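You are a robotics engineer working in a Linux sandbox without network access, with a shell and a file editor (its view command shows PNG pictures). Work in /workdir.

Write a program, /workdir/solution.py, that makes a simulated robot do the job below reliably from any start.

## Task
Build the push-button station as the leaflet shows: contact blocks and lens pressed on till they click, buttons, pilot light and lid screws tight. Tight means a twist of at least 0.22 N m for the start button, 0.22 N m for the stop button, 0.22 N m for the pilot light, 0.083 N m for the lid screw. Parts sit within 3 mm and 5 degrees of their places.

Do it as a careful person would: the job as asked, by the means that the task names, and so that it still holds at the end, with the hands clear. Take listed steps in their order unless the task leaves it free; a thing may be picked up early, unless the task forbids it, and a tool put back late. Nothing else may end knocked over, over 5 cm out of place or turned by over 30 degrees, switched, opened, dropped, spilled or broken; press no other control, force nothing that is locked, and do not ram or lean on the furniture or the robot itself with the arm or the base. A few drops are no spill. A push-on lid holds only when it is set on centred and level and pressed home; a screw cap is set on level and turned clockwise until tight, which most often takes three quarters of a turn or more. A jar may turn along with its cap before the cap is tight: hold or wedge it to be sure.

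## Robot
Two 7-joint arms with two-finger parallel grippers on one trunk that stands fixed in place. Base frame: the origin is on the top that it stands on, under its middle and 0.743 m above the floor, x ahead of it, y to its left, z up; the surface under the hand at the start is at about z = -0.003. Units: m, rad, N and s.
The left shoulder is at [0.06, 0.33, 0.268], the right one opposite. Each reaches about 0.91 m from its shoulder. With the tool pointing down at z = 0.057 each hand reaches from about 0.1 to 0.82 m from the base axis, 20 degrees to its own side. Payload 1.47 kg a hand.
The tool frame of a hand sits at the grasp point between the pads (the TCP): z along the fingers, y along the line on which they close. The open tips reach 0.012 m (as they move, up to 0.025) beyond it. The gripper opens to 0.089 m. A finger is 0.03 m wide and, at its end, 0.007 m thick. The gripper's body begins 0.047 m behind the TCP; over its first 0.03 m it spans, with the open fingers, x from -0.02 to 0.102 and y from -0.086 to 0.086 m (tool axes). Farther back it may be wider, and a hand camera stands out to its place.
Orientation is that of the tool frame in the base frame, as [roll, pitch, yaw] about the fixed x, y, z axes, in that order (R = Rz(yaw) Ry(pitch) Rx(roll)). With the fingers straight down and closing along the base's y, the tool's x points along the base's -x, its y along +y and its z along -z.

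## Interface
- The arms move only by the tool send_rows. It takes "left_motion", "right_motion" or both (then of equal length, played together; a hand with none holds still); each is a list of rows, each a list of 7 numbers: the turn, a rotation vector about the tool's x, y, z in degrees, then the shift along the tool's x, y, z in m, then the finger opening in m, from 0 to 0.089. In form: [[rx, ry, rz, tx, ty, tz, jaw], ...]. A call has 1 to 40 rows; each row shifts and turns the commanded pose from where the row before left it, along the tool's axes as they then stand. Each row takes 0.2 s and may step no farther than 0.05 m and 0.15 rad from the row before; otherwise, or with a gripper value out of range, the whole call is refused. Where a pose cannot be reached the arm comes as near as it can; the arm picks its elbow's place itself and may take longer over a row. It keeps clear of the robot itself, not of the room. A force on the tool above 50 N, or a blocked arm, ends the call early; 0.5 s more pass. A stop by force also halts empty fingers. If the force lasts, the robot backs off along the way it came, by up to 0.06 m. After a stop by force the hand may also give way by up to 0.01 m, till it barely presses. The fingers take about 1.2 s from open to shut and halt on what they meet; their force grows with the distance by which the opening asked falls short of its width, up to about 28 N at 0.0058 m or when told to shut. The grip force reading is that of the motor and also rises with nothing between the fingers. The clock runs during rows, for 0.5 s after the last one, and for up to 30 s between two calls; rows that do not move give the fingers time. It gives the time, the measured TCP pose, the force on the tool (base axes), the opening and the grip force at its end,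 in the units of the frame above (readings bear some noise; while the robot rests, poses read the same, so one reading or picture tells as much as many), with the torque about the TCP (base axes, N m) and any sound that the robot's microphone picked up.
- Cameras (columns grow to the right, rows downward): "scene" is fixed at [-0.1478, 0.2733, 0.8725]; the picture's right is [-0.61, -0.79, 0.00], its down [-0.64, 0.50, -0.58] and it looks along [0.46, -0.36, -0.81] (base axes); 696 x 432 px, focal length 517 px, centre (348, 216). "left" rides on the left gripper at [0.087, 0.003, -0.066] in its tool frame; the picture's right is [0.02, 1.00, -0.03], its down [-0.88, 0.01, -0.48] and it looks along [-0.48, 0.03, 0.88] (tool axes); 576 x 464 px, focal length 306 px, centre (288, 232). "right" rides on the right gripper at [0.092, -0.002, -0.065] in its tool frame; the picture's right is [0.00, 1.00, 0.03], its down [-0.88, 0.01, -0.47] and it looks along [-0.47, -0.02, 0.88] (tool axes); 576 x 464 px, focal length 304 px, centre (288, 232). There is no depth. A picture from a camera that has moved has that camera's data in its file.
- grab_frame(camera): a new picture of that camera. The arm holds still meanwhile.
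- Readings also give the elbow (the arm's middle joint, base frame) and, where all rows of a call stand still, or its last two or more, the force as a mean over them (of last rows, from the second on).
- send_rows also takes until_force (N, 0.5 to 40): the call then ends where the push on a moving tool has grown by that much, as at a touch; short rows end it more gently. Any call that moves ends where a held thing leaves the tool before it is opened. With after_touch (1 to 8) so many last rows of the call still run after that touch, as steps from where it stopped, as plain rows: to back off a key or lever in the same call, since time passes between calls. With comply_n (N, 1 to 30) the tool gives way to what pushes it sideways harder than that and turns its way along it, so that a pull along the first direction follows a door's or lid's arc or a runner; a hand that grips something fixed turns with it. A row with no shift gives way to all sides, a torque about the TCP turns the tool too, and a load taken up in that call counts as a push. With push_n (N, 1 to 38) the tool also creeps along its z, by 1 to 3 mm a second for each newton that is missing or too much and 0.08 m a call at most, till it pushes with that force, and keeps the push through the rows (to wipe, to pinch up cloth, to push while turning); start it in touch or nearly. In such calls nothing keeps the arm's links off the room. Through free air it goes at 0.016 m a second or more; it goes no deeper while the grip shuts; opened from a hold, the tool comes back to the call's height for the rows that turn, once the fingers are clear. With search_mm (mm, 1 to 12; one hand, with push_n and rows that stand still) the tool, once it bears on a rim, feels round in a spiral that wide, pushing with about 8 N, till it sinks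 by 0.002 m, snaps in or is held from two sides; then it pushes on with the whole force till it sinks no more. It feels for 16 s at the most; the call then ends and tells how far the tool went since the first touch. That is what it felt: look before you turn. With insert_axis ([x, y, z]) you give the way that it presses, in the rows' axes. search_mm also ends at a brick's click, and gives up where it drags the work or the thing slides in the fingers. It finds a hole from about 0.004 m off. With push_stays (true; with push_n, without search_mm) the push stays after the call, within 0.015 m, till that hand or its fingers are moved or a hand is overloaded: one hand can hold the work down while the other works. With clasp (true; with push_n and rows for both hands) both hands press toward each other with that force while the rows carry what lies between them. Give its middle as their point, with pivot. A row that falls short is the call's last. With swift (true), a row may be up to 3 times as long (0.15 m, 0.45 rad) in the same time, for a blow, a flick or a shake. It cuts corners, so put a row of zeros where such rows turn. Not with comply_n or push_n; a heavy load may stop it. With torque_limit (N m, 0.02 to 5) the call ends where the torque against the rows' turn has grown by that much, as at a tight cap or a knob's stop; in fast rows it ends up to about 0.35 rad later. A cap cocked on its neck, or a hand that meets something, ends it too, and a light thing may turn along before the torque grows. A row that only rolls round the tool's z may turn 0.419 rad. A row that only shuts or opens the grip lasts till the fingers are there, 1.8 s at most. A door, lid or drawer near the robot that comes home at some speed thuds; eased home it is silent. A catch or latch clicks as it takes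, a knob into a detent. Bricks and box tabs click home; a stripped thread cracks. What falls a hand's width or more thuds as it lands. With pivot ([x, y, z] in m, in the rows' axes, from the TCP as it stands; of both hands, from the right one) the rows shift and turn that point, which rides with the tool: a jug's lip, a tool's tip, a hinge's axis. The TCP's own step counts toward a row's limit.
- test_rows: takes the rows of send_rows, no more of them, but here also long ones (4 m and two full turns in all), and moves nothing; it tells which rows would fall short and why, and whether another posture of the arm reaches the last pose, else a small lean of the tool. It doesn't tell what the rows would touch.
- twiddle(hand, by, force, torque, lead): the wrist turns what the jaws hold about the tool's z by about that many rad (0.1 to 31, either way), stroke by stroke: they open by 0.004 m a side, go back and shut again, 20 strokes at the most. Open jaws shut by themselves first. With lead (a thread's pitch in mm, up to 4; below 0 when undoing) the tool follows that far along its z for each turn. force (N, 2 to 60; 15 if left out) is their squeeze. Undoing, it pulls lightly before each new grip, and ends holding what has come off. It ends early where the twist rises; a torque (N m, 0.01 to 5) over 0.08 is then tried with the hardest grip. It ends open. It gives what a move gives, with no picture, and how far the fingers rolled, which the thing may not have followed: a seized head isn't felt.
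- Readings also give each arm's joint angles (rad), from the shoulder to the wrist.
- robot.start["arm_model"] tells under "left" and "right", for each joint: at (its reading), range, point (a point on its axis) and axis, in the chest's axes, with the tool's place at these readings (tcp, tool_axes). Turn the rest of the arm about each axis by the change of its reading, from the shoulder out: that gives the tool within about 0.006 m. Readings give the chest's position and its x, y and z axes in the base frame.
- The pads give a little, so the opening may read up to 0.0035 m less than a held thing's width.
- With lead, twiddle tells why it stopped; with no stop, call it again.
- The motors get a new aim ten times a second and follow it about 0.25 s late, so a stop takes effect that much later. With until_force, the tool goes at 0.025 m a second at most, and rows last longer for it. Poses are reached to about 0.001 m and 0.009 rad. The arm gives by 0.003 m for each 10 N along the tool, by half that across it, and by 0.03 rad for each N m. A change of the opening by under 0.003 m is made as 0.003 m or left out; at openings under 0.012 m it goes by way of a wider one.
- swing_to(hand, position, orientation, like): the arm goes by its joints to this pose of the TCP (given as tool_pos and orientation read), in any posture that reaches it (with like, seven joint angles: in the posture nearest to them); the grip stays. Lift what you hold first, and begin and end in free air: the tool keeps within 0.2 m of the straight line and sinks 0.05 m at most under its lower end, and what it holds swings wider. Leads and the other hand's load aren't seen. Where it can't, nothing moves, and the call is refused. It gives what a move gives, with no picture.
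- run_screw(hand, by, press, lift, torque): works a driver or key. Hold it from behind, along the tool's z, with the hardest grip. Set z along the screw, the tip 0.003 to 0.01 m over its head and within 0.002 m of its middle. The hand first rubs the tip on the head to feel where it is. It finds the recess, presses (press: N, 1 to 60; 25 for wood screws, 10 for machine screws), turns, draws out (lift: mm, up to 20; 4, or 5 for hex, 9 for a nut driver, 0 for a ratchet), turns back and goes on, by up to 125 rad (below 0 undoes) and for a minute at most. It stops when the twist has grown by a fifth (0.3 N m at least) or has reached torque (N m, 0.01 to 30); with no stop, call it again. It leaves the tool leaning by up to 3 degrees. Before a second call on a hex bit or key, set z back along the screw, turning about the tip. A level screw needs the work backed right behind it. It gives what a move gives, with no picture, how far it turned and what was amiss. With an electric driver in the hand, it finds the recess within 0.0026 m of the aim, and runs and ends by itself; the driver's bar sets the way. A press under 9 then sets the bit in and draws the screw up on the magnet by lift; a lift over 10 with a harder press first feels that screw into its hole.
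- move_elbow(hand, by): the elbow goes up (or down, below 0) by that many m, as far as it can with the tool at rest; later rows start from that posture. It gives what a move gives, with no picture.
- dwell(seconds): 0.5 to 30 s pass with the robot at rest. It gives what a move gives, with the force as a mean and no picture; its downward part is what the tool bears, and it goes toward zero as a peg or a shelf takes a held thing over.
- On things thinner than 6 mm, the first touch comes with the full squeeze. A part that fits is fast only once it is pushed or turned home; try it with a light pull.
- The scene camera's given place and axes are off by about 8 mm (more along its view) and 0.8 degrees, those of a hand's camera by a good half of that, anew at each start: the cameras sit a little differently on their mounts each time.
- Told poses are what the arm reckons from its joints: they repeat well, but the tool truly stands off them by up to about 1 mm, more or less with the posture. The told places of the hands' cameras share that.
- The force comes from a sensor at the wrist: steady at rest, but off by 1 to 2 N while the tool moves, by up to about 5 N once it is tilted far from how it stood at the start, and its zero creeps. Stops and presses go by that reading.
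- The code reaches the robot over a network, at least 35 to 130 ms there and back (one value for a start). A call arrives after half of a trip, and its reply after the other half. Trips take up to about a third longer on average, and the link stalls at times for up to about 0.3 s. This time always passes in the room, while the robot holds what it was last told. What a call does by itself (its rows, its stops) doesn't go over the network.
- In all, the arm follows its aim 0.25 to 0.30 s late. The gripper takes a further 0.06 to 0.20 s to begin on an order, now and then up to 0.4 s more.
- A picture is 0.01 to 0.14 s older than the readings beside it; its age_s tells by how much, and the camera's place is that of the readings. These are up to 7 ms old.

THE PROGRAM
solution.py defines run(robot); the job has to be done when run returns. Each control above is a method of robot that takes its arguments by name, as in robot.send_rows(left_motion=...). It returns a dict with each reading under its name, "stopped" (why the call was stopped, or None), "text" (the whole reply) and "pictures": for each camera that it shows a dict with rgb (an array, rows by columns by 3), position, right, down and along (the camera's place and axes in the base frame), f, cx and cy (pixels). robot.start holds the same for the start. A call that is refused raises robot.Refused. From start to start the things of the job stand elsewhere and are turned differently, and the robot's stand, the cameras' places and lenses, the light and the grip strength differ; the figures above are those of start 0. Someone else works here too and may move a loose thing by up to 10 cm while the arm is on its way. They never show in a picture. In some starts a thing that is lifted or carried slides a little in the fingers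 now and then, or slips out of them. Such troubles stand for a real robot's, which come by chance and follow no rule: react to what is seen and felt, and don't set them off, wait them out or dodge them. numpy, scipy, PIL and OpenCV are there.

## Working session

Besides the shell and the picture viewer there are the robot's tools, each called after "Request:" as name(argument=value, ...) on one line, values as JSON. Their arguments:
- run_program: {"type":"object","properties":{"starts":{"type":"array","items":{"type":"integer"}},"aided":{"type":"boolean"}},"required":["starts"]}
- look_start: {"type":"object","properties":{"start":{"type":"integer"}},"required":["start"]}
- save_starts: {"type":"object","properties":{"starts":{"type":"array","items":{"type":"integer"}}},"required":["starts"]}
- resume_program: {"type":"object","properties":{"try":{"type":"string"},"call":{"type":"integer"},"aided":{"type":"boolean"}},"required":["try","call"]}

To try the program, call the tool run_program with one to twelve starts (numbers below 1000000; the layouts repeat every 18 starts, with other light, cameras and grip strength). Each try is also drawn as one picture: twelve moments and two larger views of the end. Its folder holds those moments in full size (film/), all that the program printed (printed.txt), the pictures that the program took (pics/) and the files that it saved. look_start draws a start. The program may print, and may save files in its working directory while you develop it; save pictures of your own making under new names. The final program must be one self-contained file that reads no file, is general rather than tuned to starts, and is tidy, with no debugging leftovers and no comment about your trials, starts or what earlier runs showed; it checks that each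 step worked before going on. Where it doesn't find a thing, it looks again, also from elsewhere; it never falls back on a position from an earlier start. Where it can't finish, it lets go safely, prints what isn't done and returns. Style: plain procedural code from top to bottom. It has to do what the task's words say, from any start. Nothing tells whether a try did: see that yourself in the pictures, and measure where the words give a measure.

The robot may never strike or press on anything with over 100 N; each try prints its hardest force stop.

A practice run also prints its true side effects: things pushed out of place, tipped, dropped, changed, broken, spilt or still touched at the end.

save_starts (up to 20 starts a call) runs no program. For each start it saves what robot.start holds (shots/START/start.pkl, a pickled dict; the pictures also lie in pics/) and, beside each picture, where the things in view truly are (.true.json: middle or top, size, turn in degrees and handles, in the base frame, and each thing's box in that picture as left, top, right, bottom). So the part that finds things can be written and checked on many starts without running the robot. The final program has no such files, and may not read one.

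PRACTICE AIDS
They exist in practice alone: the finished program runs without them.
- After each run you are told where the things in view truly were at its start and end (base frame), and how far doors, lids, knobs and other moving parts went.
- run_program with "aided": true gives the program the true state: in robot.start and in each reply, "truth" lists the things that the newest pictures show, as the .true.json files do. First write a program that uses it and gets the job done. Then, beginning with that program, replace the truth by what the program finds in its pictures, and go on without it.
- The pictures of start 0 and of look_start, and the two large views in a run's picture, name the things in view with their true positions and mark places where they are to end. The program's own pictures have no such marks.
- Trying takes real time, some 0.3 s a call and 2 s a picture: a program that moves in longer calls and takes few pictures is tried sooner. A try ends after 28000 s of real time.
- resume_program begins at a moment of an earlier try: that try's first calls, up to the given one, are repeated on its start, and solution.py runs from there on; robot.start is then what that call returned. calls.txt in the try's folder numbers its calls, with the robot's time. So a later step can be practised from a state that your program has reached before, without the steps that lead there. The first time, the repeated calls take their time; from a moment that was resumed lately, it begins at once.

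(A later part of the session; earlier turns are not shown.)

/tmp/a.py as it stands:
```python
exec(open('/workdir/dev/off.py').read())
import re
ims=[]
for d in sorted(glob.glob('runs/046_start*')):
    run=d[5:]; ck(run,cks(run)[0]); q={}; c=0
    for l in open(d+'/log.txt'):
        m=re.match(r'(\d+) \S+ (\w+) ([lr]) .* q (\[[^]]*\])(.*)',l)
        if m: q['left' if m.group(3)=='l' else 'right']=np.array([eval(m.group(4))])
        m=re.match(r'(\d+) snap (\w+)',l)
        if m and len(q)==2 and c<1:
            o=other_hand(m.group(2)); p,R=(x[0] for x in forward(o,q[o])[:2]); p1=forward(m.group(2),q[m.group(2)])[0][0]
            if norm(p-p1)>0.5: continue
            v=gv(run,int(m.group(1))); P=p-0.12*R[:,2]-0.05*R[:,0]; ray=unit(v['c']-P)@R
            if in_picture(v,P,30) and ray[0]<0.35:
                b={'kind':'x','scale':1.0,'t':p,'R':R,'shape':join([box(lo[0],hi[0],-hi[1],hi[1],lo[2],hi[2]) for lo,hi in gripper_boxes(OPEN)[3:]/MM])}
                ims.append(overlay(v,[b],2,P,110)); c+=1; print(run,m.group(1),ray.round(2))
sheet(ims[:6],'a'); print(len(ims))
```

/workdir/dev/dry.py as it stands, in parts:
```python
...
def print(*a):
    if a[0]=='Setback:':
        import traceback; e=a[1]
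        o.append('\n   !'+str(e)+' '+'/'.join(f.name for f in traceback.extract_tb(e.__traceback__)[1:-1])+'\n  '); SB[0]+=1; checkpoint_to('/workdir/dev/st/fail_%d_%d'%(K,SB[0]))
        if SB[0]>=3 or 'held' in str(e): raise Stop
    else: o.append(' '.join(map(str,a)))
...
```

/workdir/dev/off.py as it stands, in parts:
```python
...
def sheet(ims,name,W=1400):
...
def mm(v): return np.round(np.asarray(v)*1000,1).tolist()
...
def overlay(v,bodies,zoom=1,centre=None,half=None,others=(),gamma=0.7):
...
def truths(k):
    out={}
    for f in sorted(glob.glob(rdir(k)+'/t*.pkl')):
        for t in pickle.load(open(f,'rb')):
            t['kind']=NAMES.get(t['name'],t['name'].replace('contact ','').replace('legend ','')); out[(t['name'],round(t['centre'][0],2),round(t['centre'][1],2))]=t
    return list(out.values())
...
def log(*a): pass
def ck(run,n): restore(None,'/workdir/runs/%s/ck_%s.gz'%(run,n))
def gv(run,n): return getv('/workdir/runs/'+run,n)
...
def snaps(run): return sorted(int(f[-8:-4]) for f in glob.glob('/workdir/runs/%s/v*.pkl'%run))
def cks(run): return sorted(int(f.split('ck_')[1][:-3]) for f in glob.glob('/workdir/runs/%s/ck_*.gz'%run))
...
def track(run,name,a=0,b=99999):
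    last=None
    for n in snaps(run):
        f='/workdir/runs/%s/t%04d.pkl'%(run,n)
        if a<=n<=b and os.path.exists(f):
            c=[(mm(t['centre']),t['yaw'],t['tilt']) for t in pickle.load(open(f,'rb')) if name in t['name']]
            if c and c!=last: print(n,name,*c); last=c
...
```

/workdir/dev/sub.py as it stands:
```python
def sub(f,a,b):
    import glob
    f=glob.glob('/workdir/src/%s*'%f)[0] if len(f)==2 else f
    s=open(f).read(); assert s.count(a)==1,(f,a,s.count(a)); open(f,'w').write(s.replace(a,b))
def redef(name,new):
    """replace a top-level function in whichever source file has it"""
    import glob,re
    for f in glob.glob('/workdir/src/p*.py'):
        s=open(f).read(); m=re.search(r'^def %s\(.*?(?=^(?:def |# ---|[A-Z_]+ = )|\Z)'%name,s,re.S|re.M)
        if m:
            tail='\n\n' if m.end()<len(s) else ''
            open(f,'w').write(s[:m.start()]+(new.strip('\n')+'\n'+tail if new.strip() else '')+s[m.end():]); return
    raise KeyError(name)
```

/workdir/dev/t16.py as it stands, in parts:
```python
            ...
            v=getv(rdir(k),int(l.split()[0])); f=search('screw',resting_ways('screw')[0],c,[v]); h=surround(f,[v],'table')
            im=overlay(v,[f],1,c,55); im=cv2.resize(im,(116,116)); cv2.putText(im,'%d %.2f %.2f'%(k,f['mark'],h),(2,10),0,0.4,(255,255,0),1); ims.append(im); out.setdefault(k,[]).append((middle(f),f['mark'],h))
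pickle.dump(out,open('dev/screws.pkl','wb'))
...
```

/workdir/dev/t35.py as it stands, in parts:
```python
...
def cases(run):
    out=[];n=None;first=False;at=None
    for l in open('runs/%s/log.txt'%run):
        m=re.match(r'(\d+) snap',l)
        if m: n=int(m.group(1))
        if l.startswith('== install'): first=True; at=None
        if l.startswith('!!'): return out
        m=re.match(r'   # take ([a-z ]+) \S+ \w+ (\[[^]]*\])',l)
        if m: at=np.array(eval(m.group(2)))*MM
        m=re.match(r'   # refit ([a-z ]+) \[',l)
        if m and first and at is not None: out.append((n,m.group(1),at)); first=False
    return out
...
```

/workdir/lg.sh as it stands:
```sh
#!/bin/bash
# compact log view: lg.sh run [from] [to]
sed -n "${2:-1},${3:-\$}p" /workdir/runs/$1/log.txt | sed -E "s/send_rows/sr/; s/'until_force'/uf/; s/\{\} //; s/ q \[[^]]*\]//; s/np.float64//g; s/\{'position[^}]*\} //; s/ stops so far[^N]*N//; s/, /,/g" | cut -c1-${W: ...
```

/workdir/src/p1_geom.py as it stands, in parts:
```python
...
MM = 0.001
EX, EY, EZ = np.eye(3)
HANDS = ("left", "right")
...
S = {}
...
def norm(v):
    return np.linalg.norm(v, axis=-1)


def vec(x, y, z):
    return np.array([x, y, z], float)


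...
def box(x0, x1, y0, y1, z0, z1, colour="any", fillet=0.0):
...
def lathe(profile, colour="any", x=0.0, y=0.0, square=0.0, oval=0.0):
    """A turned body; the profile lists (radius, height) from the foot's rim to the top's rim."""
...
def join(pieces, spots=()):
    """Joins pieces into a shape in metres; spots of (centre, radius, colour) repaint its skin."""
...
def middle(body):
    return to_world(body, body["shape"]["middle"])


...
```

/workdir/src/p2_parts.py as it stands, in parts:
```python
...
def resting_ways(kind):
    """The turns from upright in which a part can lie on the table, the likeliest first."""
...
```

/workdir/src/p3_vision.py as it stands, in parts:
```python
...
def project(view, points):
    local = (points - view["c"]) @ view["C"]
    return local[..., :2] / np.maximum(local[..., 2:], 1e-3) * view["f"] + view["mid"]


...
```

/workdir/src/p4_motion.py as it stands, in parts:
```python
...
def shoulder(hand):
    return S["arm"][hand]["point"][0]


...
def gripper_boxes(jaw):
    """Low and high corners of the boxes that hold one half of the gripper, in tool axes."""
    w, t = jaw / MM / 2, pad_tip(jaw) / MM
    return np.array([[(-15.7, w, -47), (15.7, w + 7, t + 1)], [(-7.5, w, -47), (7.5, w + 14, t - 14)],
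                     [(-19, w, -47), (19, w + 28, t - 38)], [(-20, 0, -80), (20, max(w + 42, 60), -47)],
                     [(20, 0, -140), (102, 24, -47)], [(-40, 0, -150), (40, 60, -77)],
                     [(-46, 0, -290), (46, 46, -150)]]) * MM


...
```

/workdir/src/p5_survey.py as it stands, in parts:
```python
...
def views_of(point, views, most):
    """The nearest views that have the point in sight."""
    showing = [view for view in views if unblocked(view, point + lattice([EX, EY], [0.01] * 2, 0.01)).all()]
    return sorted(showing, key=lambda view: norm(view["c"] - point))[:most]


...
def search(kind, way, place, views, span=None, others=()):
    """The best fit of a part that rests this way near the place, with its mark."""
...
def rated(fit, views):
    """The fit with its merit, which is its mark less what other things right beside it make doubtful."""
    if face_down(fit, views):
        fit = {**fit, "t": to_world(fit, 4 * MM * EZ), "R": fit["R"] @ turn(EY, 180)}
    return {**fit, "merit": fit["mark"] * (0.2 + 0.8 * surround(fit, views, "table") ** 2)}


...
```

View /workdir/v/a.png

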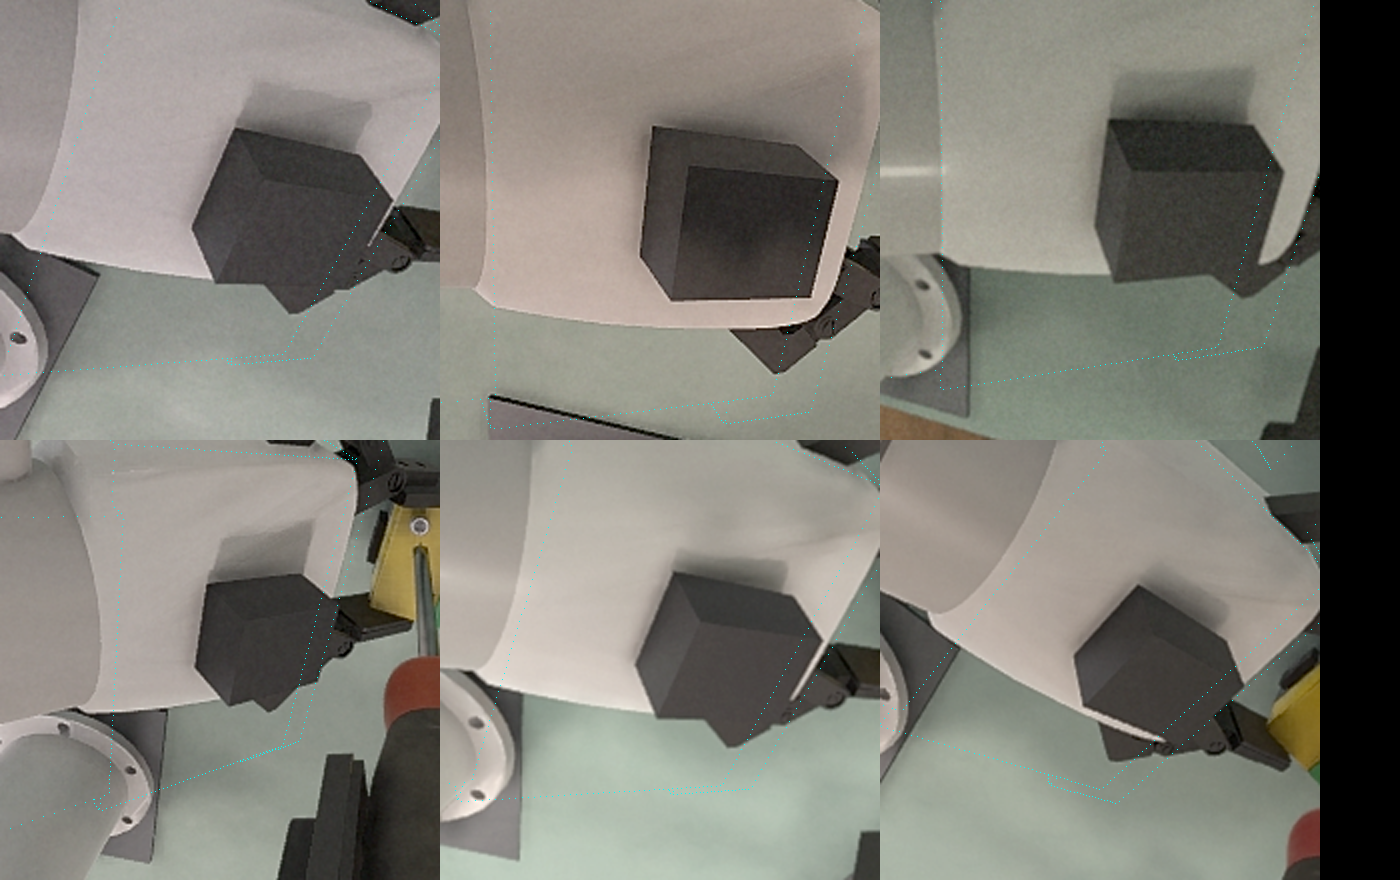

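```bash
cd /workdir && export OMP_NUM_THREADS=1 OPENBLAS_NUM_THREADS=1 && sed -i "s/join(\[box(lo.*MM\])}/join([box(-58,-30,-13,13,-122,-96)])}/; s/sheet(ims\[:6\]/sheet(ims[:3]/; s/; print(run,m.group(1),ray.round(2))//" /tmp/a.py && python /tmp/a.py
```

```text
7
```

View /workdir/v/a.png

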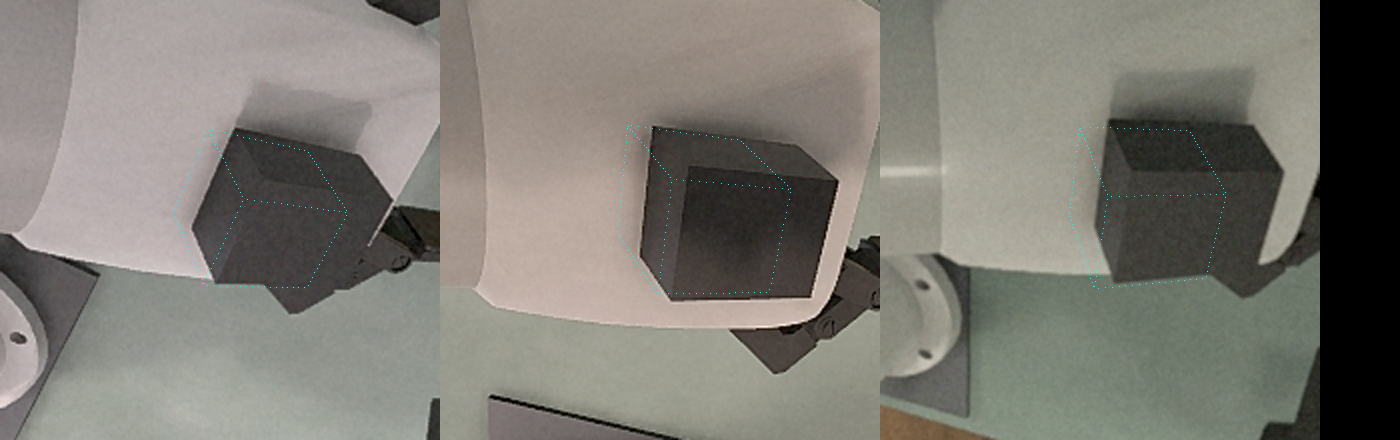

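```bash
cd /workdir && export OMP_NUM_THREADS=1 OPENBLAS_NUM_THREADS=1 && python - <<'E'
exec(open('dev/sub.py').read())
sub('p4','[(-46, 0, -290), (46, 46, -150)]]) * MM','[(-56, 0, -117), (-20, 16, -81)], [(-46, 0, -290), (46, 46, -150)]]) * MM')
E
n=$(grep -n '^== install screw' runs/046_start45/log.txt | sed -n 2p | cut -d: -f1); ./lg.sh 046_start45 $n $((n+32)) | cut -c1-150; echo; n=$(grep -n 'screw slipped' runs/046_start48/log.txt | cut -d: -f1); ./lg.sh 046_start48 $((n-22)) $((n+100)) | grep -v "swing_to\| sr . [0-9]* \[.*g 0\..$" | cut -c1-190
```

```text
== install screw cpu 199
   # plancpu 2.5
   # take screw inf
!! Setback: there is no grip for the screw
CHECKPOINT 917
== install screw cpu 202
918 1629.9/2601 sr l 5 [312.3,106.9,193.0] F [0.7,-0.2,-0.7] T [0.02,0.09,0.0] w 0.016 g 0.2
   # plancpu 4.5
   # take screw inf
!! Setback: there is no grip for the screw
CHECKPOINT 918
== install screw cpu 208
919 1637.4/2611 sr l 6 [312.0,106.6,242.8] F [0.6,-0.3,-0.7] T [0.02,0.07,0.0] w 0.016 g 0.1
   # plancpu 5.0
   # take screw inf
!! Setback: there is no grip for the screw
CHECKPOINT 919
== install screw cpu 214
920 1645.3/2621 sr l 5 [311.6,107.2,292.6] F [0.2,-0.1,-0.5] T [0.0,0.01,0.03] w 0.016 g 0.0
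   # plancpu 4.9
   # take screw inf
!! Setback: there is no grip for the screw
CHECKPOINT 920
== install screw cpu 220
921 1653.1/2631 sr l 5 [311.6,107.0,342.6] F [0.6,-0.2,-0.8] T [0.0,0.09,0.01] w 0.016 g 0.1
   # plancpu 4.7
   # take screw inf
!! Setback: there is no grip for the screw
CHECKPOINT 921
== install screw cpu 226
922 1659.8/2641 sr l 1 [311.6,106.9,342.4] F [0.6,-0.2,-0.9] T [0.0,0.09,0.01] w 0.016 g 0.2
   # plancpu 4.8
   # take screw inf

CHECKPOINT 953
== install screw cpu 200
   # plancpu 1.7
958 snap right 2536
960 snap right 2541
   # refit screw [0.2,0.3,-0.0] 1.9 0.47
   # take screw 5.23 right [188.1,-345.2,-0.7] grip [-26.0,-1.7,15.6] w 8.8 lean 31 31 to [354.1,-237.5,-2.2]
963 snap right 2550
   # refit screw [0.3,-0.7,-0.0] 4.0 0.57
965 1647.2/2552 sr r 5 {uf: 7.0} [186.6,-343.3,28.9] F [0.0,0.6,0.1] T [-0.08,-0.01,0.04] w 0.0175 g 0.1
966 1649.3/2554 sr r 7 {uf: 4.0} [187.8,-343.5,24.4] F [-0.2,0.5,0.8] T [-0.07,-0.07,0.02] w 0.0175 g 0.1 stopped in row 7 (right hand): TOUCH
968 1651.3/2555 sr r 1 [186.6,-343.2,25.9] F [-1.5,1.3,5.9] T [-0.09,-0.06,0.03] w 0.007 g 28.0
969 sr LOST stopped in row 3 (right hand): the held thing left the tool; the commanded pose is now the measured one None [([137.2,763.1,347.9],0.0729),([186.2,-343.0,63.4],0.0)]
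!! Setback: the screw slipped out of the fingers
CHECKPOINT 969
== install screw cpu 206
973 snap right 2560
975 snap right 2562
977 snap right 2567
980 snap right 2579
   # inspect screw [141.2,-384.9,-0.8] 0.24 [138.7,-385.4,-0.8] [-0.98,-0.0,0.17] cpu 0.3
984 snap right 2584
986 snap right 2585
988 snap right 2589
   # inspect screw [426.5,-419.4,-0.8] 0.14 [435.2,-441.6,-0.8] [-0.98,-0.0,0.17] cpu 0.8
990 snap right 2593
992 snap right 2596
994 snap right 2599
   # inspect screw [137.5,-272.9,-0.8] 0.22 [140.1,-272.8,-0.7] [-0.98,-0.0,0.17] cpu 0.8
996 snap right 2603
998 snap right 2604
1000 snap right 2607
1002 snap right 2610
1004 snap right 2612
1006 snap right 2614
1008 snap right 2615
1012 snap left 2621
1014 snap left 2623
1016 snap left 2628
1018 snap left 2638
1020 snap left 2641
1022 snap left 2645
   # inspect screw [138.7,270.4,-1.7] 0.3 [139.4,271.9,-1.8] [-0.98,0.0,0.17] cpu 0.8
1028 snap right 2654
1030 snap right 2656
1032 snap right 2659
   # inspect screw [367.8,-139.2,-1.7] 0.07 [375.5,-128.7,-0.8] [-0.98,-0.0,0.17] cpu 0.8
1038 snap left 2670
1040 snap left 2673
   # inspect screw [48.1,265.8,-1.7] 0.31 [38.7,270.2,-1.7] [-0.98,0.0,0.17] cpu 1.7
   # plancpu 2.5
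   # take screw inf
!! Setback: there is no grip for the screw
CHECKPOINT 1040
== install screw cpu 225
   # plancpu 1.4
   # take screw 6.5 right [433.0,-512.5,-1.7] grip [-22.5,0.0,25.8] w 8.9 lean 12 12 to [369.2,-235.9,-3.1]
1047 snap right 2692
   # refit screw [1.4,-0.3,0.0] -7.5 0.47
1049 1819.5/2694 sr r 5 {uf: 7.0} [424.3,-520.6,27.8] F [-0.3,0.5,0.1] T [-0.08,-0.03,0.0] w 0.0207 g 0.3
1050 1821.6/2696 sr r 7 {uf: 4.0} [424.3,-520.3,23.2] F [-0.5,1.0,0.6] T [-0.13,-0.04,0.01] w 0.0207 g 0.2 stopped in row 7 (right hand): TOUCH
1052 1823.8/2697 sr r 1 [424.0,-522.0,23.8] F [-0.6,0.7,0.4] T [-0.09,-0.08,0.02] w 0.009 g 27.9
1053 1825.0/2699 sr r 3 [424.1,-522.1,73.6] F [-0.7,0.9,0.2] T [-0.13,-0.1,0.01] w 0.009 g 28.0
```

```bash
cd /workdir && export OMP_NUM_THREADS=1 OPENBLAS_NUM_THREADS=1 && cat > /tmp/a.py <<'E'
exec(open('/workdir/dev/off.py').read())
track('046_start48','screw',950,1045)
ck('046_start48',953)
ims=[overlay(gv('046_start48',n),[],0.8) for n in (963,973,975,977,980,1022,1040)]
ck('046_start45',917); s=[p for p in S['parts'] if p['kind']=='screw' and not p.get('seated')][0]; print(mm(middle(s)),s['mark'])
track('046_start45','lid screw',0,60)
vs=[gv('046_start45',n) for n in snaps('046_start45')[:40]]
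ims+=[overlay(v,[s],2,middle(s),92) for v in views_of(middle(s),vs,2)]
sheet(ims,'a')
E
python /tmp/a.py | cut -c1-200
```

```text
[79.1, 392.7, -1.0] 0.33094250199832087
```

View /workdir/v/a.png

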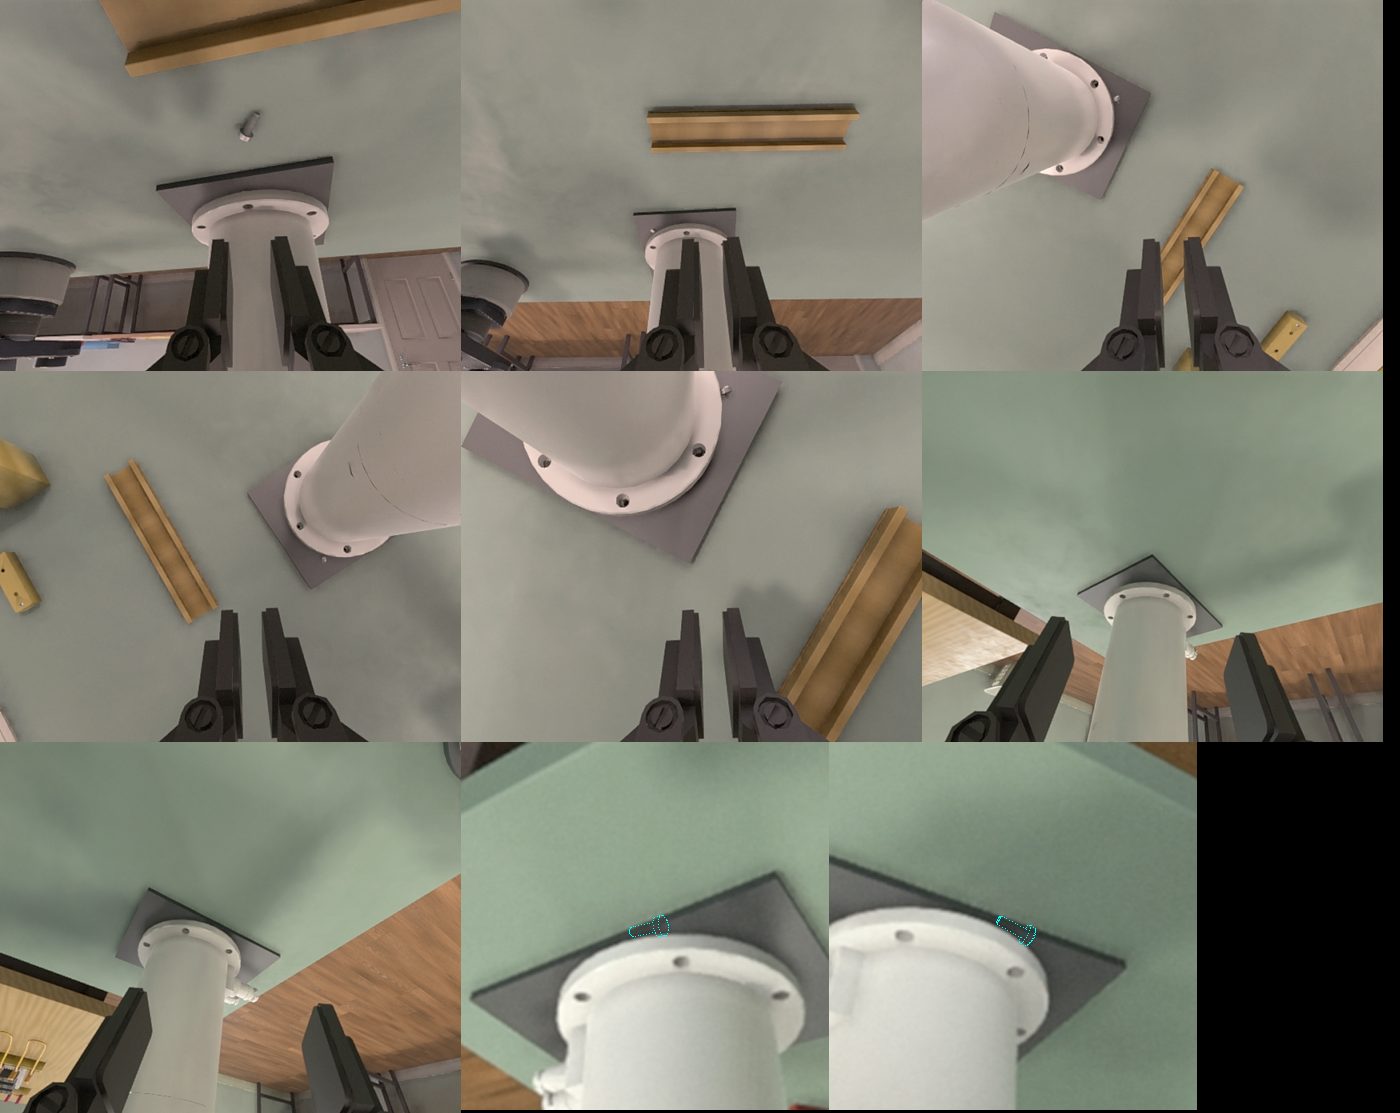

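```bash
cd /workdir && export OMP_NUM_THREADS=1 OPENBLAS_NUM_THREADS=1 && grep "inspect screw" runs/046_start45/log.txt | cut -c1-100; cat > /tmp/a.py <<'E'
exec(open('/workdir/dev/off.py').read())
run='046_start45'; ck(run,cks(run)[0]); P=vec(.129,-.402,-.001)
vs=[gv(run,n) for n in snaps(run)]
vs=views_of(P,vs,3); print([mm(v['c']) for v in vs],S['table'],S['scale'])
def foot(h): return {'kind':'x','scale':1.0,'R':np.eye(3),'t':vec(*shoulder(h)[:2],S['table']),'shape':join([box(-77,77,-65,65,0,5),lathe([(63,5),(63,15)])])}
ims=[overlay(v,[foot('right')],2,P,115) for v in vs]
run='046_start48'; ck(run,cks(run)[0])
ims+=[overlay(gv(run,n),[foot(h)],2,foot(h)['t']+0.04*EX,115) for n,h in ((975,'right'),(977,'right'),(1022,'left'))]
sheet(ims,'a')
for k in range(18): print(k,[(mm(t['centre'])[:2],t['yaw'],int(1000*min(norm((t['centre']-shoulder(h))[:2]) for h in HANDS))) for t in truths(k) if t['kind']=='screw'],end='; ')
E
python /tmp/a.py | sed 's/\.0,/,/g;s/\.0\]/]/g'
```

```text
   # inspect screw [138.7, -273.6, -1.9] 0.29 [139.1, -273.8, -2.0] [-0.98, 0.0, 0.17] cpu 1.0
   # inspect screw [545.7, -410.6, -1.8] 0.33 [544.9, -396.2, -1.9] [-0.98, 0.0, 0.17] cpu 0.6
   # inspect screw [73.3, 396.6, -1.9] 0.33 [79.1, 392.7, -1.0] [-0.98, 0.0, 0.17] cpu 0.7
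[[308.7, -383.1, 87.5], [191.2, -319.2, 192.6], [301.9, -308.4, 115.8]] -0.004704755161396111 1.0201104238919374
0 []; 1 []; 2 [([381, -104], -67, 392)]; 3 []; 4 []; 5 []; 6 []; 7 []; 8 []; 9 []; 10 []; 11 []; 12 [([433, -512], -7, 414)]; 13 []; 14 []; 15 []; 16 []; 17 []; 
```

View /workdir/v/a.png

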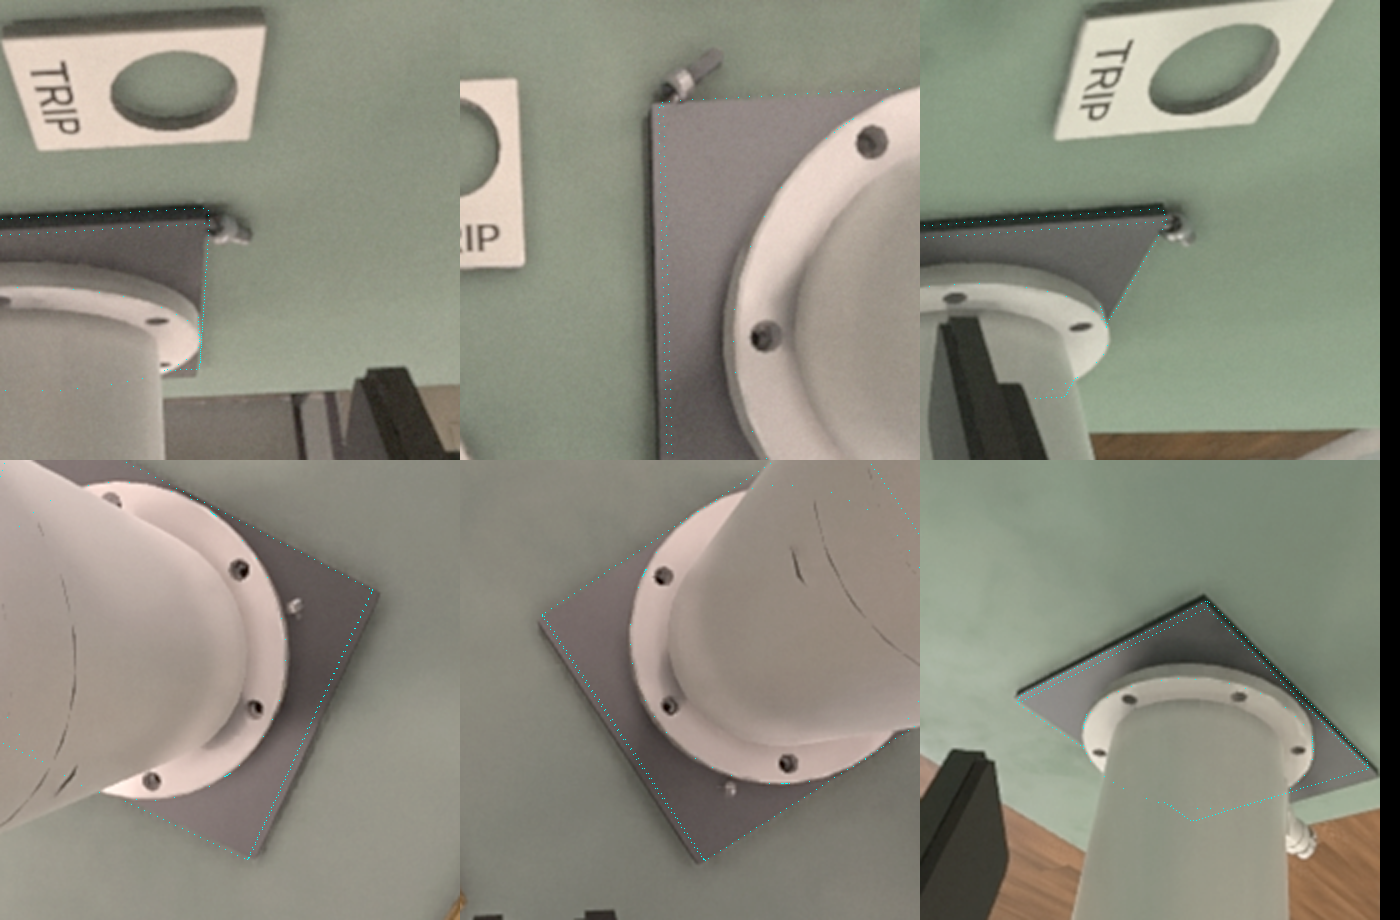

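```bash
cd /workdir && export OMP_NUM_THREADS=1 OPENBLAS_NUM_THREADS=1
cat > dev/u6.py <<'E'
exec(open('/workdir/dev/off.py').read())
import re
ims=[]
for d in sorted(glob.glob('runs/04[3-9]_start*')):
    run=d[5:]
    if not cks(run): continue
    L=open(d+'/log.txt').read().split('\n'); sn=[]; out=[]
    for i,l in enumerate(L):
        m=re.match(r'(\d+) snap',l)
        if m: sn.append(int(m.group(1)))
        m=re.match(r'   # inspect screw (\[[^]]*\]) \S+ (\[[^]]*\])',l)
        if m:
            ck(run,cks(run)[0]); P=np.array(eval(m.group(2)))*MM
            vs=[v for v in (gv(run,n) for n in sn[-3:]) if norm(project(v,np.array(eval(m.group(1)))*MM)-v['mid'])<40]
            f=rated(search('screw',resting_ways('screw')[0],P,vs),vs)
            print(run,sn[-1],mm(P),len(vs),round(f['mark'],2),round(f['merit'],2))
            im=overlay(vs[0],[f],2,middle(f),43); cv2.putText(im,'%.2f %.2f'%(f['mark'],f['merit']),(3,14),0,0.5,(255,255,0),1); ims.append(im)
sheet(ims,'a')
E
python dev/u6.py; grep -h "refit screw" runs/04[3-6]*/log.txt | awk '{print $NF}' | sort -n | tr '\n' ' '
```

```text
044_start27 65 [128.8, -401.9, -1.3] 3 0.55 0.32
046_start35 70 [343.8, -312.0, -0.2] 3 0.38 0.38
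046_start36 853 [467.7, -305.9, -0.5] 3 0.36 0.36
046_start45 62 [139.1, -273.8, -2.0] 3 0.27 0.12
046_start45 69 [544.9, -396.2, -1.9] 2 0.36 0.08
046_start45 75 [79.1, 392.7, -1.0] 2 0.33 0.12
046_start48 980 [138.7, -385.4, -0.8] 1 0.28 0.13
046_start48 988 [435.2, -441.6, -0.8] 3 0.13 0.05
046_start48 994 [140.1, -272.8, -0.7] 3 0.23 0.12
046_start48 1022 [139.4, 271.9, -1.8] 3 0.29 0.15
046_start48 1032 [375.5, -128.7, -0.8] 3 0.05 0.03
046_start48 1040 [38.7, 270.2, -1.7] 2 0.36 0.07
0.28 0.29 0.31 0.35 0.37 0.37 0.38 0.39 0.4 0.4 0.41 0.42 0.42 0.43 0.44 0.44 0.45 0.45 0.47 0.47 0.47 0.47 0.47 0.48 0.48 0.48 0.49 0.49 0.5 0.51 0.51 0.52 0.53 0.53 0.53 0.56 0.57 0.57 0.57 0.58 0.58 0.6 0.6 0.6 0.61 0.61 0.62 0.64 0.64 0.65 0.65 0.66 0.68 0.69 0.7 0.7 0.71 0.72 
```

View /workdir/v/a.png

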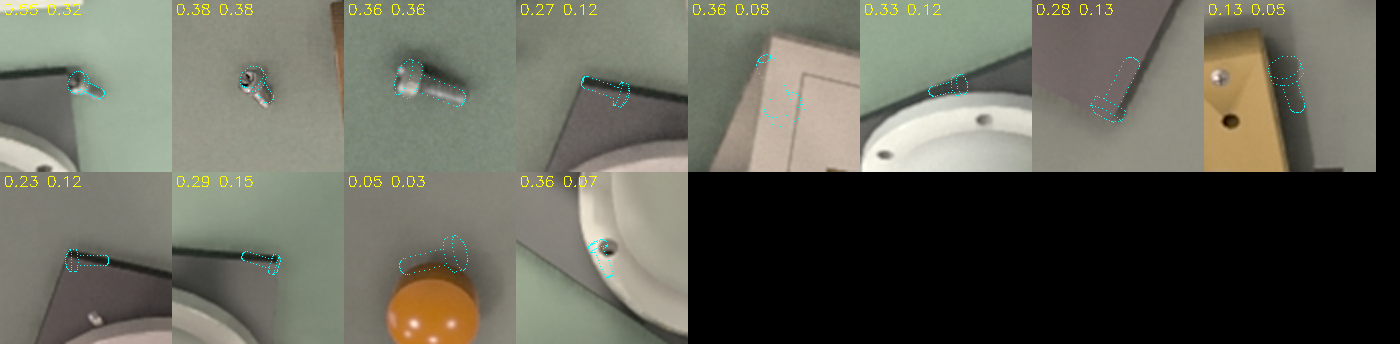

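```bash
cd /workdir && wc -l src/*.py
```

```text
   223 src/p1_geom.py
   109 src/p2_parts.py
   269 src/p3_vision.py
   365 src/p4_motion.py
   511 src/p5_survey.py
   390 src/p6_handle.py
   544 src/p7_task.py
  2411 total
## context 11
grommets: taps instead of search_mm; refit has rivals (tracked for station); lose() replaces forget(); drive = find_recess + quarter_turns. dev/t30.py (station refit), t35.py (small refit)
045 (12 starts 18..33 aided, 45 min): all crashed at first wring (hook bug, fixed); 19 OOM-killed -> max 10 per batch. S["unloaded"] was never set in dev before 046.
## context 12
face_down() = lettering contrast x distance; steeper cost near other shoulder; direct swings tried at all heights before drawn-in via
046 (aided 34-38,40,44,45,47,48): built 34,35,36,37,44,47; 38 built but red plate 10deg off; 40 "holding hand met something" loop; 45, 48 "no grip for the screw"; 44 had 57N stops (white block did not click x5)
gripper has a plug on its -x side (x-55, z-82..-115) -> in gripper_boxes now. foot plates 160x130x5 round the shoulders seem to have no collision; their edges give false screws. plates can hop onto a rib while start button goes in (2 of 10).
```

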